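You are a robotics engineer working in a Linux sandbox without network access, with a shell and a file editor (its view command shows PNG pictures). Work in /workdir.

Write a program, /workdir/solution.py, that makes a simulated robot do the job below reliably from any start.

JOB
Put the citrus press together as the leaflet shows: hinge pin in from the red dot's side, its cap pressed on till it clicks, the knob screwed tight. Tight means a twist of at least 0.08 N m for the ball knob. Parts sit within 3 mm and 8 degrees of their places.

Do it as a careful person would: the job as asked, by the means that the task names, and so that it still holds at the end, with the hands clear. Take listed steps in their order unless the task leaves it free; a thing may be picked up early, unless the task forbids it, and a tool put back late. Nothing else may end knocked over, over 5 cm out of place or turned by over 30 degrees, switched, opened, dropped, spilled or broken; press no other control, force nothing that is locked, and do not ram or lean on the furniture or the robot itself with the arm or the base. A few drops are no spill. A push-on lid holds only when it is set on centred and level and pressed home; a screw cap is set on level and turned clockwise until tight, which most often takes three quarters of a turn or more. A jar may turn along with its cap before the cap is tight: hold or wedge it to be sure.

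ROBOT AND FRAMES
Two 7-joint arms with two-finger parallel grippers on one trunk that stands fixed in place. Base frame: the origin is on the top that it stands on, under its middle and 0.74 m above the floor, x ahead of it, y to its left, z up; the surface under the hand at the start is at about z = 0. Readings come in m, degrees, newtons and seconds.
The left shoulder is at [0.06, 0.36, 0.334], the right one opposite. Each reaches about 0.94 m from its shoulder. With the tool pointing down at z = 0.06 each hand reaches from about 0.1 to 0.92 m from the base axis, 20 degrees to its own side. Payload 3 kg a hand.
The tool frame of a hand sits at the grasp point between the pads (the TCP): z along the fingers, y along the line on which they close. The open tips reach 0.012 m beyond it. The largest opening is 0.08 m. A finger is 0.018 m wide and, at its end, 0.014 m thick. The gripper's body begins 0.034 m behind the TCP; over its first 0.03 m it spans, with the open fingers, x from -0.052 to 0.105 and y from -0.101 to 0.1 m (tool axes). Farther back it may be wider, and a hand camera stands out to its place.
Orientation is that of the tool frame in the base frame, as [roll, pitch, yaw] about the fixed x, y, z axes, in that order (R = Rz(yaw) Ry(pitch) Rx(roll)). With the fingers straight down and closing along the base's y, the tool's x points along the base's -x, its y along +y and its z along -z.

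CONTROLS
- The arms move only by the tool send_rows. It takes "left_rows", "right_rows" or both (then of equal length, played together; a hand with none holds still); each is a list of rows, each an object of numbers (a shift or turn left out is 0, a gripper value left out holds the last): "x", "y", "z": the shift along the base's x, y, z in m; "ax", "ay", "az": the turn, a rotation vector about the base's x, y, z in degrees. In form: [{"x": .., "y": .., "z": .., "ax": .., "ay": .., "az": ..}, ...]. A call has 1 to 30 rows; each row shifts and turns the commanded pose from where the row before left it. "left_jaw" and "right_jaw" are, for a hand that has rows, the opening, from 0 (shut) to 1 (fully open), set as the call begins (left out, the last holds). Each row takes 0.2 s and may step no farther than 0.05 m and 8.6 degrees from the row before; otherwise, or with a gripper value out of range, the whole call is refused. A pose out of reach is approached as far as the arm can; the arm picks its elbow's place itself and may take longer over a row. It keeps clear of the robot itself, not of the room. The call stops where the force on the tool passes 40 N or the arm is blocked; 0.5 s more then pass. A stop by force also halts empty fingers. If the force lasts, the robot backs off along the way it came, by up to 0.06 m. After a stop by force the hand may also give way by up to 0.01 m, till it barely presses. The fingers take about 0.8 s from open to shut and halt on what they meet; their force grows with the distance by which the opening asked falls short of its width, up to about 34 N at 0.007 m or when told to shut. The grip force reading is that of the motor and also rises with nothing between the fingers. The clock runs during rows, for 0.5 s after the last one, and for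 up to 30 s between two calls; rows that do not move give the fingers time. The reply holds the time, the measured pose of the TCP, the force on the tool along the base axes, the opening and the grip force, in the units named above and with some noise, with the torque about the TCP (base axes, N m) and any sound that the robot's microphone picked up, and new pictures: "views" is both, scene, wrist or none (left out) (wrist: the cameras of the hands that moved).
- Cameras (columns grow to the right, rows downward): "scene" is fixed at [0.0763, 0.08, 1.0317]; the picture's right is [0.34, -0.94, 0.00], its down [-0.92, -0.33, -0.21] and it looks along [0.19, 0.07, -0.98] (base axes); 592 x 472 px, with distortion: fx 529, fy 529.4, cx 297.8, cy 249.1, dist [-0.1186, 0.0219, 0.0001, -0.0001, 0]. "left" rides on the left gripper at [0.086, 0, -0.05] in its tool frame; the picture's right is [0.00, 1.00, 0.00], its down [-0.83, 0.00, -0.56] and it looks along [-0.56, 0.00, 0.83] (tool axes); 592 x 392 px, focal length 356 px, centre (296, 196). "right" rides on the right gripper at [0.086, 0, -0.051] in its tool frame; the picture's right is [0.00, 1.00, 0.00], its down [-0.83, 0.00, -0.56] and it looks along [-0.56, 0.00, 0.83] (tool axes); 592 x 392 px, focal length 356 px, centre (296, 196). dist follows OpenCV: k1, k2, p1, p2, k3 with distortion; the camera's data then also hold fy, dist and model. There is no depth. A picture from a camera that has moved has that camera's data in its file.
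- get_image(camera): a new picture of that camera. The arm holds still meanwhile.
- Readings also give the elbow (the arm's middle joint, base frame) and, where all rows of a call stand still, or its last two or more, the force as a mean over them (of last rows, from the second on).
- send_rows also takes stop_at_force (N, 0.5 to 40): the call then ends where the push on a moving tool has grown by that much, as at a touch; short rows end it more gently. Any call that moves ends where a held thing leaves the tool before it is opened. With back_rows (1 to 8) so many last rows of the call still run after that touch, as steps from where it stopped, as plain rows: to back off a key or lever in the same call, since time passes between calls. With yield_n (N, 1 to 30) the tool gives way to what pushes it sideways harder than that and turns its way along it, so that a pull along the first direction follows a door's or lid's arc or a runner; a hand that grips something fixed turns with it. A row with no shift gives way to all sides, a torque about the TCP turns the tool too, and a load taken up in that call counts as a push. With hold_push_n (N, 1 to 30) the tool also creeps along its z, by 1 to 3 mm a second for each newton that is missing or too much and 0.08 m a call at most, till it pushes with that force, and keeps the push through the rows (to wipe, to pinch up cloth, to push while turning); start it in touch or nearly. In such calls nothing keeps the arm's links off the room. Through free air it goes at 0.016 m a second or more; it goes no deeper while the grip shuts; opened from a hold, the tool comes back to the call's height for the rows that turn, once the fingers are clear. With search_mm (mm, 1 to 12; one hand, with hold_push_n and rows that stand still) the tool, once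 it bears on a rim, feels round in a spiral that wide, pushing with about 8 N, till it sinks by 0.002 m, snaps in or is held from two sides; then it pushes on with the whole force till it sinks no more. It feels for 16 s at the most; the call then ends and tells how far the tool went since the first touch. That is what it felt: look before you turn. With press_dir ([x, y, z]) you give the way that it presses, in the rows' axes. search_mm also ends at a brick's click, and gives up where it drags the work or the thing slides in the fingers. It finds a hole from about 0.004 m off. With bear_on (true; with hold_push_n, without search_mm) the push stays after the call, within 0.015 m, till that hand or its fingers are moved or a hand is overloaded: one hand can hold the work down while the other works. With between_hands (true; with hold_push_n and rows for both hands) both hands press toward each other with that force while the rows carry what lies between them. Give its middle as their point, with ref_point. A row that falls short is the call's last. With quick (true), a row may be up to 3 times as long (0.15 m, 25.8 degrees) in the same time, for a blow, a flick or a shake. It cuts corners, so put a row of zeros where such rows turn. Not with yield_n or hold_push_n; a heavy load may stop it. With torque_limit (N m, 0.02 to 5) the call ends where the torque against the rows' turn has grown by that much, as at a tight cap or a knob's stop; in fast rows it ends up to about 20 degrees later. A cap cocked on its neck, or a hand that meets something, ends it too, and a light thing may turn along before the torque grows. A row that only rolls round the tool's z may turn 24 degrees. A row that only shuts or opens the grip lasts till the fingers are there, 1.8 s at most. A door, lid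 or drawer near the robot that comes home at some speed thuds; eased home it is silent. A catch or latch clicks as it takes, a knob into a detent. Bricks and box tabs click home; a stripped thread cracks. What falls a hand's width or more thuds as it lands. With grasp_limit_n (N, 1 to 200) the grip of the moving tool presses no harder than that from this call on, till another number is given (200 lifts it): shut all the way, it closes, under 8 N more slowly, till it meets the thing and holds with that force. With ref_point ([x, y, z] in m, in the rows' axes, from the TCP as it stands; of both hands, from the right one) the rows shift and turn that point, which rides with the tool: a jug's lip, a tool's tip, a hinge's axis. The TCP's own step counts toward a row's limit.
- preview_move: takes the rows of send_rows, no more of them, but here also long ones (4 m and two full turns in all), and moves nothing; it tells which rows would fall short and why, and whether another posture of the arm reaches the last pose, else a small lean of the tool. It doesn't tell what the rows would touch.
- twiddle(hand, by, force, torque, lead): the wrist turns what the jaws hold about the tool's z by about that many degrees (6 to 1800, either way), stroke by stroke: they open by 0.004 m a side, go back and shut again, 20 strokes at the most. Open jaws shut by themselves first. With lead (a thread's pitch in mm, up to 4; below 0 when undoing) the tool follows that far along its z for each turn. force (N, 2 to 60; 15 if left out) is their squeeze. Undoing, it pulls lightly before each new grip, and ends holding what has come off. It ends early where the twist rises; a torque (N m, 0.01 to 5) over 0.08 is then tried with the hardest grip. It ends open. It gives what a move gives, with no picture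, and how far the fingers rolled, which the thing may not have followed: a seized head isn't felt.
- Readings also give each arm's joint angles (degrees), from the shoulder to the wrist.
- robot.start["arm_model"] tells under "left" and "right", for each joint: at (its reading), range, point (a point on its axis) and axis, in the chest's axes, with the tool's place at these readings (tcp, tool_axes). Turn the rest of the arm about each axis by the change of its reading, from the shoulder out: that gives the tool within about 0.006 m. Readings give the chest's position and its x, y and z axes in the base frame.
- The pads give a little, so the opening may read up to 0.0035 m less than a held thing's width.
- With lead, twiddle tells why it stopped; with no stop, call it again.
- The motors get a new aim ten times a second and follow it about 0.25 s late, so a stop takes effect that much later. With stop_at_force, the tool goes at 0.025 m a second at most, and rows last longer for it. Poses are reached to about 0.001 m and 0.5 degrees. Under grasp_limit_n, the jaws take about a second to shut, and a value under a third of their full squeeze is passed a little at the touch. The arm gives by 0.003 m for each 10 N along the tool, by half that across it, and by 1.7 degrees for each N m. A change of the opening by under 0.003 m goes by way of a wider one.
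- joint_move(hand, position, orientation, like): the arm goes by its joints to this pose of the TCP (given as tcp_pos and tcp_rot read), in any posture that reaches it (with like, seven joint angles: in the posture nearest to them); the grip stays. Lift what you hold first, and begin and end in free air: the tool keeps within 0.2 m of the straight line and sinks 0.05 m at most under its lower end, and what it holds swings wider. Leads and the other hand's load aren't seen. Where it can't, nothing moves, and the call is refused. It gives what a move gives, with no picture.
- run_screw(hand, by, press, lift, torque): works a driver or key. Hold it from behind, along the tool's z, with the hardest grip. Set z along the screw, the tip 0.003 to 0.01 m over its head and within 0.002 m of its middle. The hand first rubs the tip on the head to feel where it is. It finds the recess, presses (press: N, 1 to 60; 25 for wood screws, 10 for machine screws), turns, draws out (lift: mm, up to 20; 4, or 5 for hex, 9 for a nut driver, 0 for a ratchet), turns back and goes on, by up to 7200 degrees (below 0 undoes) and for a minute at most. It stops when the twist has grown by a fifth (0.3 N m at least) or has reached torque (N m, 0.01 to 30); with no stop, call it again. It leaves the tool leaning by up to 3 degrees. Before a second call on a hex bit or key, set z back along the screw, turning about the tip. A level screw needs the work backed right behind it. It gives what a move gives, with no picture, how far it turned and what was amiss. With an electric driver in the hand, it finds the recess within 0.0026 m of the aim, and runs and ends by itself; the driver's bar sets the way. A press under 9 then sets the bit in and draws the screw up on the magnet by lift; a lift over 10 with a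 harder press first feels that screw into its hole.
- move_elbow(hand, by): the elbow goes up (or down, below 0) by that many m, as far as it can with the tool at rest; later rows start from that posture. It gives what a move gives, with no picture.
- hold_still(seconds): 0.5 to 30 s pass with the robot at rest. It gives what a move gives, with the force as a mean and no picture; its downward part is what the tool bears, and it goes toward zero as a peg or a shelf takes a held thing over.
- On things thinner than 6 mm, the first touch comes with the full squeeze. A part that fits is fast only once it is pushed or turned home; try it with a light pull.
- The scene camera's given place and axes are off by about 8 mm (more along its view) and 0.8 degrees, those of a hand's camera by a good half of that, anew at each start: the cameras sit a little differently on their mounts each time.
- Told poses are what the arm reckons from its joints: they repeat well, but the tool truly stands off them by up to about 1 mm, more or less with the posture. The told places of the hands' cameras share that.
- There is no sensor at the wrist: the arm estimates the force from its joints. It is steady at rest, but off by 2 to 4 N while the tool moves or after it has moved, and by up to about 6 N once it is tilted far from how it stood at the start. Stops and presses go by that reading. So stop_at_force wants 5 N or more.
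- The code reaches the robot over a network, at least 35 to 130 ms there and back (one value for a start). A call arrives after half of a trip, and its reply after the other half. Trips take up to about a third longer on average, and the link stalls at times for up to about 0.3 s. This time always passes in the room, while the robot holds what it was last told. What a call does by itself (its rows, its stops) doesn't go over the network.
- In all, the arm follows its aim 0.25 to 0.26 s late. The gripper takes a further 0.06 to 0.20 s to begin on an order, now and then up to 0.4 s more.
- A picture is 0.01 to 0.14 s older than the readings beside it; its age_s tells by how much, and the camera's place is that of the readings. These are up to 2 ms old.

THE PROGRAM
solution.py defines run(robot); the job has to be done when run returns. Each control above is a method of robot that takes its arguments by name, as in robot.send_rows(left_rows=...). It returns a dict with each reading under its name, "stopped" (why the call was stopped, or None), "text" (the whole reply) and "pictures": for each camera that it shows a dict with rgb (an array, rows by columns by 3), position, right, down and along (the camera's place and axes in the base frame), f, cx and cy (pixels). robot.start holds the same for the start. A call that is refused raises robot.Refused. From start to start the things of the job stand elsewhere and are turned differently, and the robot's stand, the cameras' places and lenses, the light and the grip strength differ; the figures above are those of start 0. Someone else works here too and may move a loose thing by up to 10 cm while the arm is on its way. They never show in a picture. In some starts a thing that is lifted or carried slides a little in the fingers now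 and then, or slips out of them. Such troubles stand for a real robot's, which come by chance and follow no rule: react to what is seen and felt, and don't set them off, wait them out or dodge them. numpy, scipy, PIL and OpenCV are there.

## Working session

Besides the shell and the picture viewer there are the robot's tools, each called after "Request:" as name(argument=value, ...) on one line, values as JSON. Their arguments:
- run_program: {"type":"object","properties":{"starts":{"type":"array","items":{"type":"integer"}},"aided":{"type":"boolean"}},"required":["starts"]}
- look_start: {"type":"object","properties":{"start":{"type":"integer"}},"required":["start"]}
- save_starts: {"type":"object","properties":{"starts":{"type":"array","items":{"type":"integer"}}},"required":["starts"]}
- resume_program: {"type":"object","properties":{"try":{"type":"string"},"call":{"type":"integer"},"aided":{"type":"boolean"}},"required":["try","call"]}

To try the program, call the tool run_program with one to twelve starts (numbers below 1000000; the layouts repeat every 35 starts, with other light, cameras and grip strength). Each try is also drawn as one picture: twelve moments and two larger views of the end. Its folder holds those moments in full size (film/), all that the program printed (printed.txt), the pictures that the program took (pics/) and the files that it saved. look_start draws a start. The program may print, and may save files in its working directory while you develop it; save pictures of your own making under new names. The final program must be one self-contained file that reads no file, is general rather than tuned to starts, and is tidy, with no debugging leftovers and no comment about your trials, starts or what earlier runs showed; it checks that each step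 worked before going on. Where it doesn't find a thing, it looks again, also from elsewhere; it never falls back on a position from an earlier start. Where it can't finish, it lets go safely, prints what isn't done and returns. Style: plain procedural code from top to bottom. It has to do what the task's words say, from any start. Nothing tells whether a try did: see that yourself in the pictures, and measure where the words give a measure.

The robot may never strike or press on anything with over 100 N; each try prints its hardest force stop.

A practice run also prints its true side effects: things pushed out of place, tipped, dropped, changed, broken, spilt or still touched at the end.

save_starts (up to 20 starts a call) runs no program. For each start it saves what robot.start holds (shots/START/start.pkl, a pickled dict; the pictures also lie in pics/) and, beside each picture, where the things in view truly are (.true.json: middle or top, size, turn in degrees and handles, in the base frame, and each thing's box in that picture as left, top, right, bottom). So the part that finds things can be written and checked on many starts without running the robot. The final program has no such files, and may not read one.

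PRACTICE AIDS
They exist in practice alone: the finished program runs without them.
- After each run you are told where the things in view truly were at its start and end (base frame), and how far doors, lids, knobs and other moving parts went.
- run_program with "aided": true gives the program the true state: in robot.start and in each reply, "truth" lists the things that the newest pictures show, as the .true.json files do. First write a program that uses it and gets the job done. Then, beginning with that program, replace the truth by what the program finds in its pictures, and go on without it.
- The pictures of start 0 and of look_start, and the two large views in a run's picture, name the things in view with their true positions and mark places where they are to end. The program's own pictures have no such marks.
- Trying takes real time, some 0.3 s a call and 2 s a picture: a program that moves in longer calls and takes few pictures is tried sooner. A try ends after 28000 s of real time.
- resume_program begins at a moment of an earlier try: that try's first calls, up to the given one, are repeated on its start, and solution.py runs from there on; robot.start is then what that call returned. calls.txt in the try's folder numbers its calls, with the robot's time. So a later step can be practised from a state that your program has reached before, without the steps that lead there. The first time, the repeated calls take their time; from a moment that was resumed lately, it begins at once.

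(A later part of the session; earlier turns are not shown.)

```bash
cd /workdir/dev; L=../runs/051_start74/log.txt; n=$(grep -n "^#488 " $L | cut -d: -f1); m=$(grep -n "^#506 " $L | cut -d: -f1); sed -n "${n},${m}p" $L | cut -c1-330; grep -n "plan_slide\|plan_next" $L | cut -c1-220 | head -30
```

```text
#488 990s set_out/swing/glide r {'right_rows': '3 rows sum [-52.4, 50.8, -5.2, 2.6, -11.7, -11.3]'} -> [315.1, 339.6, 246.9] gap 26.5 F [-0.4, -1.1, -1.4] J [31.0, 66.0, 74.0, 67.0, -62.0, 86.0, 44.0] 
#489 991s sight/look_at_load/look r {'right_rows': '2 rows sum [0.0, 0.0, 0.0, 0.0, 0.0, 0.0]', 'views': 'wrist'} -> [314.5, 339.3, 247.2] gap 26.5 F [0.4, -0.2, -1.0] 
   FIT195 check_grip {'knob': [0.02, -0.0, 0.02, 0.0, -0.05, -0.0]} {'knob': 0.7, 'points': 48.18}
   FIT196 check_grip {'knob': [0.43, 0.0, -0.14, 0.01, -1.53, -0.0]} {'knob': 0.74, 'points': 49.67}
   FIT197 check_grip {'knob': [0.45, 0.0, -0.16, 0.01, -1.49, -0.0]} {'knob': 0.74, 'points': 49.29}
   FIT198 check_stand {'stand': [0.4, 1.84, -0.0, -0.0, 0.0, -1.01], 'cup': [-0.02, -0.27, -0.0, 0.0, -0.0, -0.0], 'funnel': [0.04, -0.09, 0.02, 0.01, 0.01, -0.19], 'reamer': [-0.09, 0.07, 0.0, 0.0, 0.0, -0.0], 'lever': [1.62, -0.0, 0.0, -0.01, 0.15, 1.1], 'pin': [0.63, -0.0, -0.0, -0.0, 0.01, -0.01], 'cap': [0.29, 0.0, 0.0, -0.
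#490 994s deliver/mount/move r {'right_rows': '2 rows sum [14.5, 17.5, -18.4, -0.1, 0.3, 0.1]'} -> [329.1, 356.7, 228.8] gap 26.5 F [-0.3, -1.3, 0.0] 
#491 994s sight/look_at_load/look r {'right_rows': '2 rows sum [0.0, 0.0, 0.0, 0.0, 0.0, 0.0]', 'views': 'wrist'} -> [329.2, 356.5, 228.5] gap 26.5 F [-0.5, -1.1, -0.3] 
   FIT199 check_grip {'knob': [0.0, -0.0, 0.01, 0.0, -0.06, -0.0]} {'knob': 0.76, 'points': 52.3}
   FIT200 check_grip {'knob': [0.23, 0.0, -0.03, 0.01, -1.29, -0.01]} {'knob': 0.75, 'points': 49.92}
   FIT201 check_grip {'knob': [0.25, 0.0, -0.04, 0.01, -1.3, -0.01]} {'knob': 0.74, 'points': 49.71}
   FIT202 check_stand {'stand': [0.24, -0.28, -0.0, -0.0, 0.0, 0.02], 'cup': [0.03, -0.4, -0.0, 0.0, -0.0, -0.0], 'funnel': [-0.02, -0.08, 0.03, 0.02, 0.01, -0.25], 'reamer': [0.0, 0.03, 0.0, 0.0, 0.0, -0.0], 'lever': [1.64, -0.0, -0.0, -0.01, 0.14, 1.1], 'pin': [0.71, -0.0, -0.0, 0.0, 0.01, -0.01], 'cap': [0.42, -0.0, -0.01, 0.
#492 996s lower_in/line_up/move r {'right_rows': '2 rows sum [0.2, -0.3, -42.1, 0.0, 0.0, 0.0]'} -> [329.2, 356.5, 186.4] gap 26.5 F [0.6, -0.6, -0.1] 
#493 997s sight/look_at_load/look r {'right_rows': '2 rows sum [0.0, 0.0, 0.0, 0.0, 0.0, 0.0]', 'views': 'wrist'} -> [329.3, 356.5, 186.6] gap 26.5 F [0.3, -0.3, -0.3] 
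   FIT203 check_grip {'knob': [0.01, 0.0, 0.01, -0.0, -0.06, -0.0]} {'knob': 0.71, 'points': 48.86}
   FIT204 check_grip {'knob': [0.79, 0.01, -0.5, -0.02, -1.41, -0.01]} {'knob': 0.75, 'points': 49.47}
   FIT205 check_grip {'knob': [0.74, 0.01, -0.46, -0.03, -1.35, -0.01]} {'knob': 0.76, 'points': 49.47}
   FIT206 check_stand {'stand': [-0.08, 0.01, 0.0, -0.0, 0.0, -0.05], 'cup': [0.04, -1.32, -0.0, 0.0, 0.0, -0.0], 'funnel': [-0.04, 0.03, 0.0, 0.02, -0.01, -0.45], 'reamer': [-0.02, 0.02, 0.0, 0.0, 0.0, -0.0], 'lever': [1.66, -0.04, 0.0, -0.0, 0.1, 1.26]} {'stand': 0.84, 'cup': 0.75, 'funnel': 0.84, 'reamer': 0.32, 'lever': 0.52
#494 1000s mount/lower_in/feel r {'right_rows': '5 rows sum [0.0, 0.0, -5.8, 0.0, 0.0, 0.2]', 'stop_at_force': 10} -> [329.6, 356.0, 180.1] gap 26.5 F [-0.6, -0.9, -1.0] 
#495 1001s mount/lower_in/move r {'right_rows': '4 rows sum [-3.7, -0.2, -0.3, 0.0, -0.1, -1.3]'} -> [325.9, 355.7, 180.1] gap 26.5 F [-0.9, -1.5, -0.4] 
#496 1002s mount/let_go/jaws r {'right_rows': '2 rows sum [0.0, 0.0, 0.0, 0.0, 0.0, 0.0]', 'grasp_limit_n': 200, 'right_jaw': 0.49375} -> [325.9, 355.8, 180.1] gap 39.5 F [-0.7, -0.4, 0.0] 
#497 1067s transfer/deliver/mount/screw_knob r {'by': 1080, 'force': 15, 'torque': 0.16, 'lead': 1.0} -> [326.4, 355.3, 178.3] gap 41.6 F [-0.4, -1.4, 0.1]  fingers rolled: 589.0 strokes: 8
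#498 1128s transfer/deliver/mount/screw_knob r {'by': 1080, 'force': 15, 'torque': 0.16, 'lead': 1.0} -> [327.7, 355.9, 179.7] gap 41.8 F [0.6, -1.3, -0.2]  fingers rolled: 400.0 strokes: 7
#499 1189s transfer/deliver/mount/screw_knob r {'by': 1080, 'force': 15, 'torque': 0.16, 'lead': 1.0} -> [327.4, 355.7, 179.4] gap 41.4 F [-1.3, -0.8, -0.4]  fingers rolled: 400.0 strokes: 7
#500 1252s transfer/deliver/mount/screw_knob r {'by': 1080, 'force': 15, 'torque': 0.16, 'lead': 1.0} -> [326.9, 356.2, 179.1] gap 41.8 F [-1.8, -2.2, -0.1]  fingers rolled: 260.0 strokes: 8
#501 1254s transfer/deliver/mount/screw_knob r {'by': 1080, 'force': 15, 'torque': 0.16, 'lead': 1.0} -> [327.0, 356.2, 179.1] gap 26.8 F [-2.0, -1.9, -0.2] the arm has no room for the strokes fingers rolled: 0.0 strokes: 0 stopped: the arm has no room for the strokes
#502 1256s mount/back_out/move r {'right_rows': '4 rows sum [0.0, 0.0, 55.0, 0.0, 0.0, 0.0]'} -> [327.4, 357.0, 231.8] gap 26.6 F [-0.8, 4.8, -6.7] 
#503 1257s deliver/mount/look r {'right_rows': '2 rows sum [0.0, 0.0, 0.0, 0.0, 0.0, 0.0]', 'views': 'wrist'} -> [327.4, 357.0, 231.8] gap 26.6 F [-1.0, 5.0, -6.2] 
   FIT207 check_stand {'stand': [-0.66, 0.78, 0.0, -0.0, -0.0, 0.05], 'funnel': [-0.02, -0.02, -0.0, 0.0, 0.0, -0.8], 'reamer': [0.0, -0.01, -0.0, 0.0, 0.0, 0.0], 'lever': [-0.02, -0.0, 0.0, 0.0, -0.01, 0.11], 'knob': [-0.09, -0.01, 0.15, 0.0, -0.01, -0.0]} {'stand': 0.1, 'cup': 0.0, 'funnel': 0.16, 'reamer': 0.01, 'lever': 0.04
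   FIT208 check_stand {'stand': [0.79, -10.89, 0.0, 0.0, -0.0, 4.08], 'funnel': [0.01, 0.01, 0.0, -0.0, -0.0, 0.54], 'reamer': [0.02, -0.04, -0.0, 0.0, 0.0, 0.0], 'lever': [-0.36, -0.01, 0.0, -0.0, -0.03, -0.1], 'knob': [0.63, -0.03, -0.45, 0.01, 0.03, -0.0]} {'stand': 0.21, 'cup': 0.0, 'funnel': 0.08, 'reamer': 0.1, 'lever': 0.
PRINT Trying again, since the stand is not where it was.
== advance knob checkpoint 503
#504 1260s set_out/park/swing/hop r {'like': [18.0, 24.0, 32.0, 83.0, -10.0, 64.0, -123.0]} -> [550.7, 170.3, 387.0] gap 0.0 F [-1.6, -1.6, 0.7] J [20.0, 28.0, 34.0, 80.0, -13.0, 66.0, -127.0] stopped (right hand): the held thing left the tool; the commanded pose is now the measured one heard: thud stopped (right hand): the held
PRINT Trying again, since the right arm was stopped: stopped (right hand): the held thing left the tool; the commanded pose is now the measured one.
== advance knob checkpoint 504
#505 1261s set_out/park/swing/hop r {'like': [21.0, 27.0, 31.0, 65.0, 1.0, 89.0, -129.0]} -> [534.8, 132.1, 475.1] gap 0.0 F [0.6, -1.8, -0.3] J [20.0, 27.0, 32.0, 65.0, 0.0, 88.0, -128.0] 
#506 1263s set_out/park/swing/hop r {'like': [4.0, 1.0, 23.0, 92.0, -4.0, 81.0, -88.0]} -> [587.0, -109.0, 511.0] gap 0.0 F [-0.1, -2.3, -0.6] J [9.0, 1.0, 18.0, 92.0, -4.0, 81.0, -88.0] 
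121:  >> plan_slide ['cup'] None cpu 1
122:  >> plan_next cup left mounts=True cost=6.9 tilt=60 cpu 2
186:  >> plan_slide ['funnel'] None cpu 0
187:  >> plan_next funnel left mounts=True cost=2.6 tilt=45 cpu 0
210:  >> plan_slide ['funnel'] None cpu 0
211:  >> plan_next funnel left mounts=True cost=2.8 tilt=45 cpu 0
268:  >> plan_slide ['reamer'] None cpu 1
269:  >> plan_next reamer right mounts=True cost=7.6 tilt=45 cpu 1
341:  >> plan_slide ['lever', 'pin', 'knob'] left from [381.0, 450.0, -0.0, -86.0] to [381.0, 420.0, -0.0, 4.0] grasp tilt [0.0, 1.0, 0.0, 1.0, -0.0, -0.0, 0.0, 0.0, -1.0] cpu 13
366:  >> plan_slide ['lever', 'pin', 'knob'] left from [381.0, 451.0, -1.0, -86.0] to [381.0, 421.0, -1.0, 4.0] grasp tilt [0.0, 1.0, 0.0, 1.0, -0.0, -0.0, 0.0, 0.0, -1.0] cpu 12
392:  >> plan_slide ['lever', 'pin', 'knob'] None cpu 3
393:  >> plan_next lever left mounts=True cost=6.2 tilt=30 cpu 0
468:  >> plan_slide ['pin', 'knob'] None cpu 2
469:  >> plan_next pin left mounts=True cost=3.7 tilt=15 cpu 1
603:  >> plan_next cap left mounts=False cost=3.1 tilt=0 cpu 1
681:  >> plan_slide ['cap'] left from [317.0, 481.0, -0.0, -0.0] to [317.0, 391.0, -0.0, -90.0] grasp tilt [-0.5, 0.0, -0.9, 0.0, 1.0, 0.0, 0.9, 0.0, -0.5] cpu 13
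700:  >> plan_slide ['cap'] None cpu 3
701:  >> plan_next cap left mounts=True cost=6.7 tilt=15 cpu 3
781:  >> plan_slide ['knob'] left from [317.0, 384.0, -0.0, -85.0] to [317.0, 474.0, -0.0, 5.0] grasp tilt [-0.5, 0.0, -0.9, 0.0, 1.0, 0.0, 0.9, 0.0, -0.5] cpu 24
801:  >> plan_slide ['knob'] None cpu 2
802:  >> plan_next knob right mounts=True cost=8.1 tilt=0 cpu 2
```

```bash
cd /workdir/dev; L=../runs/051_start104/log.txt; n=$(grep -n "^#92 " $L | cut -d: -f1); m=$(grep -n "^#184 " $L | cut -d: -f1); sed -n "${n},${m}p" $L | grep -v "FIT\|recognise\|visit/set_out\|park/swing" | cut -c1-250
```

```text
#92 242s fetch/set_out/swing/hop l {'like': [12.0, 36.0, -94.0, 165.0, 76.0, 69.0, 12.0]} -> [118.0, 630.3, 94.8] gap 65.6 F [-1.0, -0.8, -1.8] J [13.0, 35.0, -94.0, 165.0, 76.0, 68.0, 12.0] 
#93 243s transfer/fetch/jaws l {'left_rows': '2 rows sum [0.0, 0.0, 0.0, 0.0, 0.0, 0.0]', 'grasp_limit_n': 200, 'left_jaw': 0.425} -> [118.0, 630.6, 94.9] gap 34.6 F [-0.5, -1.1, -1.7] 
#94 244s transfer/fetch/look l {'left_rows': '2 rows sum [0.0, 0.0, 0.0, 0.0, 0.0, 0.0]', 'views': 'wrist'} -> [118.0, 630.6, 94.9] gap 34.6 F [-0.5, -0.9, -1.5] 
#95 245s transfer/fetch/move l {'left_rows': '1 rows sum [-7.3, 2.2, -9.7, 0.0, 0.0, -0.2]'} -> [110.4, 633.4, 85.0] gap 34.6 F [-1.5, 0.4, -1.4] 
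#96 246s transfer/fetch/look l {'left_rows': '2 rows sum [0.0, 0.0, 0.0, 0.0, 0.0, 0.0]', 'views': 'wrist'} -> [110.6, 633.0, 85.1] gap 34.6 F [-2.1, 0.7, -2.0] 
#97 248s transfer/fetch/move l {'left_rows': '2 rows sum [0.2, -0.1, -29.9, 0.1, 0.0, 0.0]'} -> [110.8, 632.4, 55.4] gap 34.6 F [-1.1, 0.5, -0.8] 
#98 250s transfer/fetch/feel l {'left_rows': '10 rows sum [-0.1, 0.1, -25.0, 0.0, 0.0, -0.1]', 'stop_at_force': 10} -> [110.7, 632.8, 30.3] gap 34.6 F [-0.3, -0.1, 0.1] 
#99 252s transfer/fetch/jaws l {'left_rows': '2 rows sum [0.0, 0.0, 0.0, 0.0, 0.0, 0.0]', 'grasp_limit_n': 200, 'left_jaw': 0.0} -> [110.7, 632.8, 30.3] gap 13.5 F [-0.3, -0.3, 0.0] 
#100 253s transfer/fetch/move l {'left_rows': '3 rows sum [0.0, 0.1, 10.0, 0.1, 0.0, 0.1]'} -> [111.3, 633.0, 40.8] gap 13.5 F [-1.4, 0.1, -0.3] 
#101 254s transfer/fetch/move l {'left_rows': '2 rows sum [-0.2, 0.0, 44.9, -0.1, 0.0, 0.0]'} -> [110.0, 633.0, 85.1] gap 0.0 F [-3.5, -1.0, -1.1] 
#102 255s fetch/look_at_load/look l {'left_rows': '2 rows sum [0.0, 0.0, 0.0, 0.0, 0.0, 0.0]', 'views': 'wrist'} -> [110.2, 633.1, 85.1] gap 0.0 F [-3.6, -0.9, -0.7] stopped in row 2 (left hand): the held thing left the tool; the commanded pose is no
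PRINT Trying again, since the funnel does not sit in the fingers as it should.
#103 256s persist/regain_free_air/jaws l {'left_rows': '2 rows sum [0.0, 0.0, 0.0, 0.0, 0.0, 0.0]', 'grasp_limit_n': 200, 'left_jaw': 0.0} -> [110.2, 633.1, 85.1] gap 0.0 F [-3.8, -1.0, -0.8] 
== advance funnel checkpoint 103
#106 261s look_down/look_down/look l {'left_rows': '2 rows sum [0.0, 0.0, 0.0, 0.0, 0.0, 0.0]', 'views': 'wrist'} -> [481.4, 192.5, 410.0] gap 0.0 F [-1.2, -1.3, -1.5] 
#110 268s look_down/look_down/look l {'left_rows': '2 rows sum [0.0, 0.0, 0.0, 0.0, 0.0, 0.0]', 'views': 'wrist'} -> [191.3, 633.9, 410.5] gap 0.0 F [-1.2, -2.7, 1.2] 
  >> search funnel 0.76 [131.0, 627.0, 0.0, 162.0] cpu 2
#113 275s study/look_from/look l {'left_rows': '2 rows sum [0.0, 0.0, 0.0, 0.0, 0.0, 0.0]', 'views': 'wrist'} -> [163.9, 628.7, 207.3] gap 0.0 F [-3.3, -0.7, -0.3] 
#117 281s study/look_from/look l {'left_rows': '2 rows sum [0.0, 0.0, 0.0, 0.0, 0.0, 0.0]', 'views': 'wrist'} -> [33.1, 697.5, 175.0] gap 0.0 F [-2.1, 0.7, 0.1] 
#121 288s study/look_from/look l {'left_rows': '2 rows sum [0.0, 0.0, 0.0, 0.0, 0.0, 0.0]', 'views': 'wrist'} -> [233.5, 633.8, 175.4] gap 0.0 F [-3.7, 0.1, -1.6] 
  >> judge funnel 0.73 [131.0, 627.0, -0.0, 162.0] lean 0.1 bottom -0.2 cpu 7
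  >> study funnel True from [131.0, 627.0, 0.0, 162.0] cpu 7
== advance funnel checkpoint 121
#124 303s look_down/look_down/look l {'left_rows': '2 rows sum [0.0, 0.0, 0.0, 0.0, 0.0, 0.0]', 'views': 'wrist'} -> [481.4, 191.3, 410.7] gap 0.0 F [-2.0, -1.1, -0.5] 
#127 310s look_down/look_down/look l {'left_rows': '2 rows sum [0.0, 0.0, 0.0, 0.0, 0.0, 0.0]', 'views': 'wrist'} -> [380.4, 498.9, 409.9] gap 0.0 F [-0.1, -0.5, -1.4] 
  >> plan_slide ['funnel'] None cpu 0
  >> plan_next funnel left mounts=True cost=8.0 tilt=30 cpu 0
#128 312s fetch/set_out/swing/hop l {'like': [-9.0, 10.0, -44.0, 143.0, 32.0, 88.0, -5.0]} -> [302.9, 531.2, 163.1] gap 0.0 F [-2.4, -0.4, -1.4] J [-8.0, 10.0, -44.0, 143.0, 32.0, 88.0, -4.0] 
#129 315s fetch/set_out/swing/hop l {'like': [3.0, 37.0, -92.0, 163.0, 74.0, 70.0, 9.0]} -> [85.7, 640.6, 95.0] gap 0.0 F [-0.7, -1.1, -2.3] J [4.0, 35.0, -92.0, 163.0, 73.0, 69.0, 10.0] 
#130 316s transfer/fetch/jaws l {'left_rows': '2 rows sum [0.0, 0.0, 0.0, 0.0, 0.0, 0.0]', 'grasp_limit_n': 200, 'left_jaw': 0.425} -> [85.6, 640.8, 95.0] gap 34.0 F [-0.8, -0.7, -2.4] 
#131 317s transfer/fetch/look l {'left_rows': '2 rows sum [0.0, 0.0, 0.0, 0.0, 0.0, 0.0]', 'views': 'wrist'} -> [85.6, 640.8, 95.0] gap 34.0 F [-0.7, -0.7, -2.3] 
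#132 318s transfer/fetch/move l {'left_rows': '1 rows sum [-6.3, 2.1, -9.6, 0.0, 0.0, 0.1]'} -> [79.3, 642.8, 85.4] gap 34.0 F [-0.4, 1.2, -3.0] 
#133 319s transfer/fetch/look l {'left_rows': '2 rows sum [0.0, 0.0, 0.0, 0.0, 0.0, 0.0]', 'views': 'wrist'} -> [79.5, 642.6, 85.4] gap 34.0 F [-0.3, 0.8, -2.6] 
#134 320s transfer/fetch/move l {'left_rows': '2 rows sum [-0.1, 0.0, -30.1, 0.0, -0.1, 0.0]'} -> [80.0, 643.0, 54.8] gap 34.0 F [-1.8, 0.9, 0.6] 
#135 323s transfer/fetch/feel l {'left_rows': '10 rows sum [-0.2, 0.0, -24.8, 0.0, 0.0, 0.0]', 'stop_at_force': 10} -> [79.0, 643.1, 30.8] gap 34.0 F [-3.2, 1.1, 0.9] 
#136 324s transfer/fetch/jaws l {'left_rows': '2 rows sum [0.0, 0.0, 0.0, 0.0, 0.0, 0.0]', 'grasp_limit_n': 200, 'left_jaw': 0.0} -> [79.0, 643.1, 30.7] gap 13.5 F [-3.4, 1.4, 0.8] 
#137 326s transfer/fetch/move l {'left_rows': '2 rows sum [0.1, -0.1, 9.9, 0.1, 0.0, 0.1]'} -> [79.2, 642.7, 40.6] gap 13.5 F [-3.8, 2.2, 0.1] 
#138 326s transfer/fetch/move l {'left_rows': '2 rows sum [0.0, 0.1, 44.9, 0.0, 0.0, 0.0]'} -> [79.3, 642.8, 85.4] gap 13.5 F [-1.2, 1.5, -1.3] 
#139 328s fetch/look_at_load/look l {'left_rows': '2 rows sum [0.0, 0.0, 0.0, 0.0, 0.0, 0.0]', 'views': 'wrist'} -> [79.1, 643.1, 85.4] gap 13.5 F [-1.4, 1.2, -0.8] 
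#140 330s set_out/swing/glide l {'left_rows': '3 rows sum [-33.6, 0.1, 24.3, -9.0, -0.4, -13.6]'} -> [45.3, 643.3, 109.8] gap 13.5 F [-3.0, 1.4, -2.0] J [-11.0, 35.0, -87.0, 154.0, 53.0, 76.0, 6.0] 
#141 331s set_out/swing/glide l {'left_rows': '4 rows sum [-63.5, -5.8, 36.5, -9.8, 2.7, -11.9]'} -> [-17.7, 636.8, 146.5] gap 13.5 F [-1.4, 0.2, -2.5] J [-19.0, 38.0, -86.0, 146.0, 34.0, 84.0, 2.0] 
#142 332s set_out/swing/glide/hop l {'like': [-20.0, 29.0, -85.0, 146.0, 28.0, 79.0, 8.0]} -> [-17.9, 637.1, 146.0] gap 13.5 F [-3.7, 0.0, -1.8] J [-21.0, 28.0, -85.0, 146.0, 27.0, 79.0, 9.0] 
#143 336s set_out/swing/glide l {'left_rows': '15 rows sum [203.2, -51.7, -29.3, -3.0, -31.5, -84.3]'} -> [163.2, 594.2, 117.9] gap 0.0 F [-2.0, 0.1, -1.4] J [3.0, 10.0, -68.0, 152.0, 10.0, 69.0, -20.0] stopped in row 15 (left hand): the held thing l
PRINT Trying again, since the left hand was stopped: stopped in row 15 (left hand): the held thing left the tool; the commanded pose is now the measured one.
#144 337s persist/regain_free_air/jaws l {'left_rows': '2 rows sum [0.0, 0.0, 0.0, 0.0, 0.0, 0.0]', 'grasp_limit_n': 200, 'left_jaw': 0.0} -> [162.8, 594.4, 117.7] gap 0.0 F [-2.3, 0.1, -1.6] 
== advance funnel checkpoint 144
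#147 343s look_down/look_down/look l {'left_rows': '2 rows sum [0.0, 0.0, 0.0, 0.0, 0.0, 0.0]', 'views': 'wrist'} -> [481.5, 191.7, 410.5] gap 0.0 F [-1.2, -1.9, -1.5] 
#151 350s look_down/look_down/look l {'left_rows': '2 rows sum [0.0, 0.0, 0.0, 0.0, 0.0, 0.0]', 'views': 'wrist'} -> [244.3, 594.1, 410.2] gap 0.0 F [-2.3, -2.1, -1.8] 
  >> search funnel 0.79 [104.0, 592.0, 0.0, 83.0] cpu 2
#153 354s study/look_from/look l {'left_rows': '2 rows sum [0.0, 0.0, 0.0, 0.0, 0.0, 0.0]', 'views': 'wrist'} -> [194.6, 602.0, 189.8] gap 0.0 F [-0.4, -2.2, -0.3] 
#156 360s study/look_from/look l {'left_rows': '2 rows sum [0.0, 0.0, 0.0, 0.0, 0.0, 0.0]', 'views': 'wrist'} -> [118.6, 712.6, 175.6] gap 0.0 F [-1.6, 0.1, -1.2] 
#159 367s study/look_from/look l {'left_rows': '2 rows sum [0.0, 0.0, 0.0, 0.0, 0.0, 0.0]', 'views': 'wrist'} -> [108.3, 631.1, 209.5] gap 0.0 F [-3.2, -0.9, -2.1] 
  >> judge funnel 0.75 [104.0, 592.0, -0.0, 84.0] lean 0.3 bottom -0.3 cpu 7
  >> study funnel True from [104.0, 592.0, 0.0, 83.0] cpu 7
== advance funnel checkpoint 159
#163 381s look_down/look_down/look l {'left_rows': '2 rows sum [0.0, 0.0, 0.0, 0.0, 0.0, 0.0]', 'views': 'wrist'} -> [481.6, 191.0, 409.9] gap 0.0 F [-0.7, -2.5, -1.2] 
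#166 389s look_down/look_down/look l {'left_rows': '2 rows sum [0.0, 0.0, 0.0, 0.0, 0.0, 0.0]', 'views': 'wrist'} -> [380.6, 499.4, 410.3] gap 0.0 F [-1.1, -0.5, -1.1] 
  >> plan_slide ['funnel'] None cpu 0
  >> plan_next funnel left mounts=True cost=8.3 tilt=15 cpu 0
#167 391s fetch/set_out/swing/hop l {'like': [-11.0, 4.0, -24.0, 104.0, 23.0, 109.0, -29.0]} -> [475.1, 541.4, 406.5] gap 0.0 F [-1.6, 0.8, -3.5] J [-19.0, 4.0, -16.0, 104.0, 22.0, 109.0, -29.0] 
#168 393s fetch/set_out/swing/hop l {'like': [9.0, 28.0, -58.0, 134.0, 44.0, 88.0, -36.0]} -> [350.4, 563.0, 122.7] gap 0.0 F [-1.5, 1.3, -3.0] J [8.0, 28.0, -57.0, 134.0, 44.0, 87.0, -35.0] 
#169 395s fetch/set_out/swing/hop l {'like': [30.0, 53.0, -91.0, 165.0, 65.0, 66.0, -42.0]} -> [106.4, 619.7, 101.7] gap 0.0 F [-2.1, -1.6, -1.9] J [29.0, 54.0, -91.0, 165.0, 66.0, 66.0, -43.0] 
#170 396s transfer/fetch/jaws l {'left_rows': '2 rows sum [0.0, 0.0, 0.0, 0.0, 0.0, 0.0]', 'grasp_limit_n': 200, 'left_jaw': 0.425} -> [106.7, 619.8, 101.6] gap 34.0 F [-2.4, -2.0, -1.6] 
#171 397s transfer/fetch/look l {'left_rows': '2 rows sum [0.0, 0.0, 0.0, 0.0, 0.0, 0.0]', 'views': 'wrist'} -> [106.7, 619.8, 101.6] gap 34.0 F [-2.9, -1.7, -1.7] 
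#172 398s transfer/fetch/move l {'left_rows': '2 rows sum [3.4, 24.9, -17.4, 0.0, 0.1, -0.2]'} -> [109.8, 644.1, 84.8] gap 34.0 F [-2.5, -0.9, -1.9] 
#173 399s transfer/fetch/look l {'left_rows': '2 rows sum [0.0, 0.0, 0.0, 0.0, 0.0, 0.0]', 'views': 'wrist'} -> [109.8, 643.9, 85.0] gap 34.0 F [-2.4, -0.9, -2.1] 
#174 401s transfer/fetch/move l {'left_rows': '2 rows sum [0.1, 0.2, -29.7, 0.0, 0.0, 0.0]'} -> [110.3, 644.4, 54.8] gap 34.0 F [-1.5, -0.7, -1.5] 
#175 403s transfer/fetch/feel l {'left_rows': '10 rows sum [-0.1, 0.0, -24.9, 0.0, 0.1, 0.0]', 'stop_at_force': 10} -> [110.3, 644.2, 29.8] gap 34.0 F [-2.8, -1.0, -2.8] 
#176 405s transfer/fetch/jaws l {'left_rows': '2 rows sum [0.0, 0.0, 0.0, 0.0, 0.0, 0.0]', 'grasp_limit_n': 200, 'left_jaw': 0.0} -> [110.4, 644.3, 29.8] gap 13.5 F [-2.6, -1.2, -2.8] 
#177 406s transfer/fetch/move l {'left_rows': '3 rows sum [-0.1, 0.1, 10.1, 0.0, 0.1, 0.0]'} -> [110.1, 644.2, 40.0] gap 13.5 F [-3.2, -1.4, -3.4] 
#178 407s transfer/fetch/move l {'left_rows': '2 rows sum [0.0, 0.1, 45.0, 0.1, -0.1, -0.1]'} -> [109.9, 644.6, 85.1] gap 13.5 F [-2.7, -2.1, -2.3] 
#179 408s fetch/look_at_load/look l {'left_rows': '2 rows sum [0.0, 0.0, 0.0, 0.0, 0.0, 0.0]', 'views': 'wrist'} -> [110.0, 644.8, 85.0] gap 13.5 F [-2.7, -2.2, -2.1] 
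#180 412s set_out/swing/glide l {'left_rows': '6 rows sum [21.8, 94.1, 74.3, 10.2, -13.2, 4.7]'} -> [131.7, 739.1, 160.3] gap 0.0 F [-2.0, -1.4, -0.1] J [17.0, 48.0, -97.0, 151.0, 68.0, 68.0, -45.0] stopped in row 6 (left hand): the held thing left t
PRINT Trying again, since the left hand was stopped: stopped in row 6 (left hand): the held thing left the tool; the commanded pose is now the measured one.
#181 413s persist/regain_free_air/jaws l {'left_rows': '2 rows sum [0.0, 0.0, 0.0, 0.0, 0.0, 0.0]', 'grasp_limit_n': 200, 'left_jaw': 0.0} -> [131.8, 739.1, 160.3] gap 0.0 F [-1.9, -1.2, -0.2] 
== advance funnel checkpoint 181
#184 418s look_down/look_down/look l {'left_rows': '2 rows sum [0.0, 0.0, 0.0, 0.0, 0.0, 0.0]', 'views': 'wrist'} -> [481.4, 191.2, 409.6] gap 0.0 F [-1.4, -2.8, -0.1] 
```

```bash
cd /workdir/dev; for a in "72 60 67" "72 80 87" "74 166 173" "75 348 355" "70 376 376"; do set -- $a; L=../runs/051_start$1/log.txt; n=$(grep -n "^#$2 " $L | head -1 | cut -d: -f1); m=$(grep -n "^#$3 " $L | head -1| cut -d: -f1); echo "--- $1"; head -$n $L | grep "plan_slide" | tail -1 | cut -c1-200; sed -n "${n},${m}p" $L | grep -v "hop" | sed "s/'left_rows'//; s/'right_rows'//; s/transfer.//" | cut -c1-190; done; echo; grep -h -A3 "slide_stand/jaws.*_jaw': 0.0" ../runs/05[01]*/log.txt | grep -v "^--" | sed -E "s/.*(slide_stand\/[a-z]+) (.) .*rows sum (\[[^]]*\]).*-> (\[[^]]*\]) gap ([0-9.]+) F (\[[^]]*\])(.{0,20}).*/\1 \2 \3 \4 \5 \6\7/" | head -70
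```

```text
--- 72
  >> plan_slide ['cup'] left from [365.0, 420.0, 0.0, -107.0] to [365.0, 360.0, 0.0, -107.0] grasp tilt [0.5, -0.0, 0.9, 0.0, -1.0, -0.0, 0.9, 0.0, -0.5] cpu 4
#60 170s slide_stand/feel l {: '13 rows sum [-9.4, -31.7, -19.1, 0.0, 0.1, 0.0]', 'stop_at_force': 10} -> [418.6, 417.9, 130.1] gap 35.0 F [3.4, 0.1, -0.3] 
#61 172s slide_stand/jaws l {: '2 rows sum [0.0, 0.0, 0.0, 0.0, 0.0, 0.0]', 'grasp_limit_n': 200, 'left_jaw': 0.0} -> [418.6, 418.0, 130.6] gap 24.0 F [3.2, 0.3, 0.3] 
#62 173s slide_stand/move l {: '2 rows sum [-0.1, -14.9, 0.3, 0.0, 0.0, 0.0]'} -> [418.8, 406.4, 131.8] gap 24.0 F [0.4, 8.3, -0.4] 
#63 174s slide_stand/move l {: '3 rows sum [-0.3, -18.2, -0.8, -0.5, 0.3, 0.2]'} -> [419.5, 389.0, 132.1] gap 24.0 F [2.3, 11.3, 5.9] 
#64 175s slide_stand/move l {: '2 rows sum [-1.0, -15.7, -1.1, -0.1, 0.0, -0.1]'} -> [418.9, 377.6, 135.9] gap 24.0 F [1.4, 17.1, 20.8] 
#65 176s slide_stand/move l {: '3 rows sum [-0.5, -19.2, -4.9, -0.1, -0.7, 0.2]'} -> [418.9, 372.0, 136.6] gap 24.0 F [-0.9, 2.4, -7.0] stopped in row 3 (left hand): the force on the tool pa
#66 178s slide_stand/jaws l {: '2 rows sum [0.0, 0.0, 0.0, 0.0, 0.0, 0.0]', 'grasp_limit_n': 200, 'left_jaw': 0.4375} -> [418.2, 373.3, 135.7] gap 35.0 F [3.5, 0.4, 0.6] 
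PRINT Trying again, since the left hand was stopped: stopped in row 3 (left hand): the force on the tool passed its limit at 43 N (the readings are from after the stop); the commanded pose i
#67 179s regain_free_air/back_out/move l {: '4 rows sum [13.6, 47.0, 26.1, -0.4, -0.3, -0.2]'} -> [433.3, 417.5, 163.3] gap 35.0 F [3.8, 0.6, 0.5] 
--- 72
  >> plan_slide ['cup'] left from [368.0, 394.0, -0.0, -107.0] to [368.0, 364.0, -0.0, -107.0] grasp tilt [0.5, -0.0, 0.9, 0.0, -1.0, -0.0, 0.9, 0.0, -0.5] cpu 3
#80 208s slide_stand/feel l {: '13 rows sum [-9.9, -31.4, -19.0, 0.0, 0.0, 0.0]', 'stop_at_force': 10} -> [422.3, 391.7, 131.0] gap 35.0 F [3.1, 0.9, -0.3] 
#81 209s slide_stand/jaws l {: '2 rows sum [0.0, 0.0, 0.0, 0.0, 0.0, 0.0]', 'grasp_limit_n': 200, 'left_jaw': 0.0} -> [422.5, 391.7, 130.9] gap 24.0 F [3.6, 0.5, 0.2] 
#82 210s slide_stand/move l {: '1 rows sum [-0.1, -7.5, 0.0, 0.1, 0.0, 0.0]'} -> [422.9, 387.1, 131.6] gap 24.0 F [1.7, 8.1, 1.7] 
#83 211s slide_stand/move l {: '2 rows sum [-0.7, -10.6, -0.6, -0.1, 0.2, 0.3]'} -> [422.1, 380.4, 134.4] gap 24.0 F [0.0, 15.3, 12.7] 
#84 212s slide_stand/move l {: '2 rows sum [0.0, -11.4, -3.4, -1.1, -0.2, 0.1]'} -> [423.8, 371.8, 136.2] gap 24.3 F [-0.8, 20.4, 29.8] 
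#85 213s slide_stand/move l {: '2 rows sum [-1.9, -10.2, -5.2, 0.3, -0.9, 0.2]'} -> [423.1, 371.3, 135.7] gap 24.0 F [0.5, 5.9, 2.5] stopped in row 2 (left hand): the force on the tool passe
#86 214s slide_stand/jaws l {: '2 rows sum [0.0, 0.0, 0.0, 0.0, 0.0, 0.0]', 'grasp_limit_n': 200, 'left_jaw': 0.4375} -> [423.0, 371.3, 136.1] gap 35.0 F [1.7, -0.6, -0.9] 
PRINT Trying again, since the left hand was stopped: stopped in row 2 (left hand): the force on the tool passed its limit at 45 N (the readings are from after the stop); the commanded pose i
#87 216s regain_free_air/back_out/move l {: '4 rows sum [15.0, 45.6, 27.1, -0.1, 0.1, -0.2]'} -> [438.3, 415.8, 163.6] gap 35.0 F [3.0, -0.8, 0.1] 
--- 74
  >> plan_slide ['lever', 'pin', 'knob'] left from [381.0, 450.0, -0.0, -86.0] to [381.0, 420.0, -0.0, 4.0] grasp tilt [0.0, 1.0, 0.0, 1.0, -0.0, -0.0, 0.0, 0.0, -1.0] cpu 13
#166 374s slide_stand/jaws l {: '2 rows sum [0.0, 0.0, 0.0, 0.0, 0.0, 0.0]', 'grasp_limit_n': 200, 'left_jaw': 0.75} -> [424.2, 453.1, 212.3] gap 59.8 F [-0.7, 2.3, 0.8] 
#167 375s slide_stand/look l {: '2 rows sum [0.0, 0.0, 0.0, 0.0, 0.0, 0.0]', 'views': 'wrist'} -> [424.2, 453.1, 212.3] gap 59.8 F [-1.0, 2.1, 0.6] 
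   FIT86 check_stand {'stand': [-0.4, -0.45, -0.0, -0.0, 0.0, -0.24], 'funnel': [-0.07, -0.52, -0.02, 0.05, -0.01, -0.61], 'reamer': [0.1, 0.51, -0.03, -0.02, 0.01, -0.0]} {'stand': 0.73, 'c
#168 377s slide_stand/move l {: '2 rows sum [8.1, 0.6, -37.7, 0.0, -0.1, -0.2]'} -> [432.8, 453.4, 174.5] gap 59.8 F [-0.6, -0.8, 2.0] 
#169 380s slide_stand/feel l {: '13 rows sum [-0.1, 0.0, -38.0, -0.1, 0.0, -0.1]', 'stop_at_force': 10} -> [432.6, 453.7, 137.0] gap 59.8 F [1.1, 0.3, 2.5] 
#170 382s slide_stand/jaws l {: '2 rows sum [0.0, 0.0, 0.0, 0.0, 0.0, 0.0]', 'grasp_limit_n': 200, 'left_jaw': 0.0} -> [432.7, 453.4, 136.5] gap 33.0 F [-0.9, 0.9, 4.0] 
#171 383s slide_stand/move l {: '4 rows sum [-5.0, 12.0, -0.1, 0.1, 0.0, 22.6]'} -> [432.7, 454.0, 136.8] gap 33.0 F [0.8, 2.9, 2.5] stopped in row 2 (left hand): the force on the tool passe
#172 384s slide_stand/jaws l {: '2 rows sum [0.0, 0.0, 0.0, 0.0, 0.0, 0.0]', 'grasp_limit_n': 200, 'left_jaw': 0.75} -> [432.7, 454.1, 136.7] gap 60.0 F [0.4, 1.0, 2.1] 
PRINT Trying again, since the left hand was stopped: stopped in row 2 (left hand): the force on the tool passed its limit at 40 N (the readings are from after the stop); the commanded pose i
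#173 386s regain_free_air/back_out/move l {: '4 rows sum [0.0, 0.1, 54.9, 0.0, 0.0, 0.0]'} -> [433.0, 453.7, 191.9] gap 60.0 F [0.4, 0.0, -0.6] 
--- 75
  >> plan_slide ['lever', 'pin', 'cap', 'knob'] right from [188.0, 65.0, -0.0, 152.0] to [308.0, 155.0, -0.0, 92.0] grasp tilt [-0.0, -1.0, -0.0, -1.0, 0.0, 0.0, 0.0, 0.0, -1.0] cpu 9
#348 741s slide_stand/look r {: '2 rows sum [0.0, 0.0, 0.0, 0.0, 0.0, 0.0]', 'views': 'wrist'} -> [208.2, 103.1, 212.4] gap 59.8 F [1.4, -1.9, -2.1] 
   FIT107 check_stand {'stand': [0.27, 0.68, 0.0, 0.0, 0.0, -0.03], 'cup': [0.3, 0.31, 0.0, -0.0, 0.0, 0.0], 'funnel': [-0.36, 0.23, 0.0, -0.02, -0.02, 0.9], 'reamer': [-0.11, -0.52, -0.01, 
#349 743s slide_stand/move r {: '5 rows sum [-45.4, -84.5, -37.0, 0.0, 0.1, -0.1]'} -> [163.3, 18.4, 175.4] gap 59.8 F [-1.0, 0.5, -0.2] 
#350 746s slide_stand/feel r {: '13 rows sum [0.0, 0.0, -38.1, 0.0, 0.0, 0.0]', 'stop_at_force': 10} -> [163.2, 18.2, 137.0] gap 59.8 F [0.2, -0.9, -1.3] 
#351 748s slide_stand/jaws r {: '2 rows sum [0.0, 0.0, 0.0, 0.0, 0.0, 0.0]', 'grasp_limit_n': 200, 'right_jaw': 0.0} -> [163.3, 18.1, 136.9] gap 33.1 F [1.8, -0.7, 2.1] 
#352 750s slide_stand/move r {: '5 rows sum [19.1, 30.7, 0.0, 0.0, 0.0, -15.0]'} -> [179.6, 48.6, 136.8] gap 33.1 F [-7.5, -1.8, -0.7] 
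#353 750s slide_stand/move r {: '6 rows sum [24.4, 33.6, 0.2, 0.0, 0.0, -15.5]'} -> [180.1, 50.5, 136.8] gap 33.1 F [-0.9, 0.1, -0.5] stopped in row 2 (right hand): the force on the tool pas
#354 752s slide_stand/jaws r {: '2 rows sum [0.0, 0.0, 0.0, 0.0, 0.0, 0.0]', 'grasp_limit_n': 200, 'right_jaw': 0.75} -> [180.1, 50.5, 136.7] gap 60.0 F [0.0, -1.5, -0.4] 
PRINT Trying again, since the right hand was stopped: stopped in row 2 (right hand): the force on the tool passed its limit at 40 N (the readings are from after the stop); the commanded pose
#355 754s regain_free_air/back_out/move r {: '4 rows sum [0.0, 0.0, 54.9, 0.0, 0.0, 0.0]'} -> [180.5, 50.1, 192.1] gap 60.0 F [1.8, 0.0, -1.4] 
--- 70
  >> plan_slide ['knob'] None cpu 1
#376 900s centre_lever/centre_lever/jaws l {: '2 rows sum [0.0, 0.0, 0.0, 0.0, 0.0, 0.0]', 'grasp_limit_n': 200, 'left_jaw': 0.575} -> [420.0, 39.5, 173.9] gap 46.0 F [-0.9, 2.3, 1.2] 

slide_stand/jaws l [0.0, 0.0, 0.0, 0.0, 0.0, 0.0] [452.5, 54.5, 137.1] 33.1 [1.3, 0.2, -0.4] 
slide_stand/move l [-0.1, -14.9, -0.2, 0.0, -0.1, 0.0] [452.7, 43.1, 137.1] 33.1 [0.4, 11.9, 1.6] 
slide_stand/move l [-0.6, -18.4, -0.5, -0.1, 0.0, -0.1] [452.1, 24.8, 137.2] 33.1 [-1.5, 12.5, 4.1] 
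slide_stand/move l [-0.2, -15.0, -0.3, 0.0, 0.0, 0.0] [452.2, 9.8, 137.3] 33.1 [-2.1, 12.9, 3.8] 
slide_stand/jaws l [0.0, 0.0, 0.0, 0.0, 0.0, 0.0] [431.2, 330.5, 131.1] 24.1 [-1.7, 2.2, -0.3] 
slide_stand/move l [-11.9, -24.2, 0.0, -0.1, 0.1, 22.5] [420.0, 310.8, 134.0] 24.1 [1.0, 13.1, 12.0] 
slide_stand/move l [-20.5, -28.8, -3.2, -0.3, 0.0, 23.4] [401.2, 282.4, 132.0] 25.8 [4.6, 16.7, 15.1] 
slide_stand/move l [-29.3, -28.5, -1.2, -0.3, 0.0, 22.8] [370.0, 252.0, 126.3] 26.4 [-0.1, 9.0, -0.5] 
slide_stand/jaws r [0.0, 0.0, 0.0, 0.0, 0.0, 0.0] [399.9, 229.2, 137.2] 33.0 [-0.6, 0.9, 1.0] 
slide_stand/move r [-1.8, -1.9, -0.1, 0.0, 0.0, -15.0] [399.1, 226.4, 137.2] 35.3 [1.8, -1.9, -0.9] 
slide_stand/move r [-3.0, -5.2, -0.2, -0.1, 0.1, -15.3] [394.9, 221.8, 137.3] 36.3 [0.2, -0.6, 1.1] 
slide_stand/move r [-4.6, -8.6, -0.3, 0.0, 0.0, -15.3] [394.0, 213.3, 137.0] 38.6 [5.8, 2.0, 0.5] 
slide_stand/jaws r [0.0, 0.0, 0.0, 0.0, 0.0, 0.0] [393.1, 208.5, 137.1] 33.0 [-0.2, 0.0, 0.9] 
slide_stand/move r [-9.8, -3.9, -0.1, 0.1, 0.1, -7.6] [387.6, 203.1, 137.5] 33.4 [6.7, -1.1, 1.5] 
slide_stand/move r [-14.5, -3.2, -0.6, 0.1, 0.2, -8.2] [372.9, 199.6, 137.5] 33.6 [6.7, -5.2, 2.5] 
slide_stand/move r [-10.9, -5.3, -0.3, 0.1, 0.0, -7.5] [362.5, 194.7, 137.1] 34.0 [7.8, -1.9, 2.8] 
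slide_stand/jaws r [0.0, 0.0, 0.0, 0.0, 0.0, 0.0] [345.4, 129.1, 137.0] 33.0 [-1.2, -0.1, 1.0] 
slide_stand/move r [3.2, 12.6, -0.3, 0.0, 0.0, -22.4] [348.1, 142.8, 136.6] 33.0 [-1.1, 0.1, 0.3] 
slide_stand/move r [10.7, 9.5, 0.2, 0.0, 0.0, -22.7] [358.8, 152.4, 136.8] 33.0 [-3.2, 0.5, 0.5] 
slide_stand/move r [16.5, 4.2, 0.0, 0.1, 0.0, -22.5] [374.7, 156.3, 136.7] 33.0 [-0.5, 1.7, 0.7] 
slide_stand/jaws l [0.0, 0.0, 0.0, 0.0, 0.0, 0.0] [395.5, 154.7, 137.0] 33.0 [0.4, -0.3, -0.3] 
slide_stand/move l [0.0, -22.6, 0.0, 0.0, 0.1, -0.1] [395.9, 135.3, 136.8] 33.0 [0.8, 9.9, 0.2] 
slide_stand/move l [-0.3, -25.9, 0.0, 0.0, 0.0, -0.4] [395.9, 134.4, 136.9] 33.0 [-0.5, 2.2, -1.0] stopped in row 2 (l
slide_stand/jaws l [0.0, 0.0, 0.0, 0.0, 0.0, 0.0] [395.9, 134.5, 136.9] 59.9 [0.1, 0.1, -0.7] 
slide_stand/jaws l [0.0, 0.0, 0.0, 0.0, 0.0, 0.0] [445.9, 108.1, 137.3] 32.9 [-0.4, -0.7, -0.2] 
slide_stand/move l [-14.7, -14.2, -0.2, -0.1, 0.0, -7.7] [434.4, 94.1, 137.8] 32.9 [9.1, 1.5, 1.2] 
slide_stand/move l [-18.9, -14.6, -0.9, 0.1, 0.3, -7.9] [415.4, 78.7, 137.6] 32.9 [8.1, -3.4, -1.0] 
slide_stand/move l [-16.4, -13.9, -0.3, 0.0, -0.1, -7.5] [398.2, 65.2, 137.4] 32.9 [7.3, 1.7, 2.3] 
slide_stand/jaws l [0.0, 0.0, 0.0, 0.0, 0.0, 0.0] [451.2, 371.0, 137.1] 33.0 [-0.3, 0.4, 0.5] 
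slide_stand/move l [2.3, -49.6, -0.2, -0.1, 0.0, -22.5] [453.7, 322.7, 137.2] 33.0 [2.8, 5.0, 1.4] 
slide_stand/move l [-5.0, -46.6, -0.1, -0.1, 0.0, -22.4] [449.9, 276.9, 137.5] 33.0 [4.2, 7.5, 3.6] 
slide_stand/move l [-11.5, -42.1, -0.7, 0.3, 0.0, -22.3] [440.5, 234.9, 137.8] 33.0 [7.3, 8.0, 4.2] 
slide_stand/jaws l [0.0, 0.0, 0.0, 0.0, 0.0, 0.0] [426.0, 202.9, 109.4] 33.0 [-1.2, -0.8, -0.8] 
slide_stand/move l [0.2, 30.0, -0.1, 0.0, 0.0, 0.0] [425.6, 229.7, 109.1] 33.0 [-0.7, -8.1, -0.4] 
slide_stand/move l [0.5, 33.3, 0.9, 0.1, 0.0, 0.1] [426.5, 264.1, 109.5] 33.0 [-2.6, -4.2, -1.4] 
slide_stand/move l [-0.2, 29.6, 0.1, 0.0, 0.0, 0.0] [426.1, 292.7, 109.4] 33.0 [-2.4, -5.8, -0.8] 
slide_stand/jaws l [0.0, 0.0, 0.0, 0.0, 0.0, 0.0] [462.4, 385.3, 136.7] 33.0 [-0.6, -0.7, 0.4] 
slide_stand/move l [-5.7, -21.4, 0.1, 0.0, 0.0, -7.5] [462.3, 384.6, 136.9] 33.0 [-0.7, 0.3, -0.6] stopped in row 2 (l
slide_stand/jaws l [0.0, 0.0, 0.0, 0.0, 0.0, 0.0] [462.3, 384.6, 136.8] 60.0 [-0.3, 0.1, -0.7] 
PRINT Trying again, since the left hand was stopped: stopped in row 2 (left hand): the force on the tool passed its limit at 40 N (the readings are from after the stop); the commanded pose is now the measured one.
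slide_stand/jaws l [0.0, 0.0, 0.0, 0.0, 0.0, 0.0] [462.5, 384.6, 136.8] 33.0 [-1.4, 1.2, 2.2] 
slide_stand/move l [-5.2, -20.8, 0.0, 0.0, 0.0, -15.0] [457.8, 362.7, 136.9] 33.3 [5.5, -2.2, -0.9] 
slide_stand/move l [-8.8, -20.7, 0.0, 0.0, 0.1, -15.1] [448.9, 342.3, 137.0] 33.5 [0.9, -2.8, -0.4] 
slide_stand/move l [-12.2, -20.2, -0.1, 0.0, 0.0, -15.1] [436.6, 321.8, 137.0] 33.8 [1.3, -4.0, -1.2] 
slide_stand/jaws r [0.0, 0.0, 0.0, 0.0, 0.0, 0.0] [421.9, 302.7, 136.4] 33.0 [-1.1, 1.8, 1.6] 
slide_stand/move r [-10.0, -9.1, 0.1, 0.0, 0.0, -15.0] [422.5, 302.9, 136.7] 33.0 [0.7, 3.4, 0.5] stopped in row 2 (r
slide_stand/jaws r [0.0, 0.0, 0.0, 0.0, 0.0, 0.0] [422.5, 302.9, 136.8] 60.0 [-1.3, -0.8, 0.5] 
PRINT Trying again, since the right hand was stopped: stopped in row 2 (right hand): the force on the tool passed its limit at 40 N (the readings are from after the stop); the commanded pose is now the measured one.
slide_stand/jaws r [0.0, 0.0, 0.0, 0.0, 0.0, 0.0] [422.4, 303.0, 136.9] 33.0 [-0.8, 0.6, 3.0] 
slide_stand/move r [-9.8, -9.2, 0.0, -0.1, 0.0, -15.0] [413.2, 293.2, 136.9] 33.5 [0.8, -0.4, 1.0] 
slide_stand/move r [-12.1, -6.2, 0.1, 0.0, 0.0, -15.2] [400.9, 287.1, 136.9] 34.0 [1.0, 0.4, 3.7] 
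slide_stand/move r [-13.3, -2.9, 0.0, 0.0, 0.0, -15.3] [387.9, 284.3, 136.9] 34.0 [1.4, -3.7, 2.6] 
slide_stand/jaws l [0.0, 0.0, 0.0, 0.0, 0.0, 0.0] [484.5, 337.0, 131.7] 24.2 [-0.4, 1.8, 2.2] 
slide_stand/move l [-21.2, 6.3, -0.1, 0.1, -0.1, 14.9] [463.9, 343.4, 131.8] 24.2 [6.0, 4.5, -0.6] 
slide_stand/move l [-25.0, 6.1, -0.2, 0.0, 0.1, 15.1] [439.2, 350.4, 131.5] 24.2 [4.5, 8.3, 3.1] 
slide_stand/move l [-28.6, 4.8, -0.2, 0.0, 0.1, 15.2] [410.4, 355.2, 131.6] 24.2 [6.3, 7.9, -0.3] 
slide_stand/jaws l [0.0, 0.0, 0.0, 0.0, 0.0, 0.0] [463.0, 385.9, 136.6] 33.0 [-0.4, 1.6, 0.2] 
slide_stand/move l [-5.7, -21.7, 0.1, 0.0, 0.0, -7.4] [458.2, 365.3, 136.8] 33.0 [4.5, 3.8, 0.0] 
slide_stand/move l [-6.8, -22.0, 0.0, 0.0, 0.0, -7.6] [451.1, 343.0, 137.0] 33.0 [4.7, 5.2, -0.4] 
slide_stand/move l [-7.6, -22.0, -0.1, -0.1, 0.0, -7.5] [444.6, 321.2, 137.1] 33.0 [5.5, 5.8, 1.5] 
slide_stand/jaws r [0.0, 0.0, 0.0, 0.0, 0.0, 0.0] [434.5, 298.7, 136.8] 33.0 [0.5, 0.6, 1.6] 
slide_stand/move r [-7.8, -11.2, 0.1, 0.1, 0.0, -22.4] [426.8, 287.2, 136.7] 33.0 [1.7, 2.6, -1.1] 
slide_stand/move r [-14.4, -6.7, 0.0, 0.0, 0.0, -22.7] [412.9, 280.3, 136.8] 33.0 [0.6, -0.7, 2.0] 
slide_stand/move r [-18.9, -0.1, 0.0, 0.0, 0.0, -22.6] [393.5, 280.6, 136.6] 33.0 [0.7, -3.6, 2.2] 
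slide_stand/jaws l [0.0, 0.0, 0.0, 0.0, 0.0, 0.0] [483.9, 336.0, 130.7] 23.9 [1.8, -0.2, -0.8] 
slide_stand/move l [-21.1, 6.6, 0.1, 0.0, 0.0, 15.0] [463.5, 343.9, 130.9] 23.9 [5.9, 3.9, -1.7] 
slide_stand/move l [-25.1, 6.1, 0.1, 0.0, 0.0, 15.3] [438.0, 349.5, 130.8] 23.9 [6.0, 5.9, 0.3] 
slide_stand/move l [-28.4, 5.2, 0.1, 0.0, -0.1, 15.1] [410.0, 355.8, 130.7] 23.9 [2.5, 5.7, 0.9] 
slide_stand/jaws r [0.0, 0.0, 0.0, 0.0, 0.0, 0.0] [368.3, 113.6, 137.0] 33.1 [-0.7, -2.7, 0.0] 
slide_stand/move r [-13.0, 20.7, -0.1, 0.0, 0.0, -15.0] [356.6, 131.4, 137.7] 33.1 [-1.9, -11.4, 5.0] 
```

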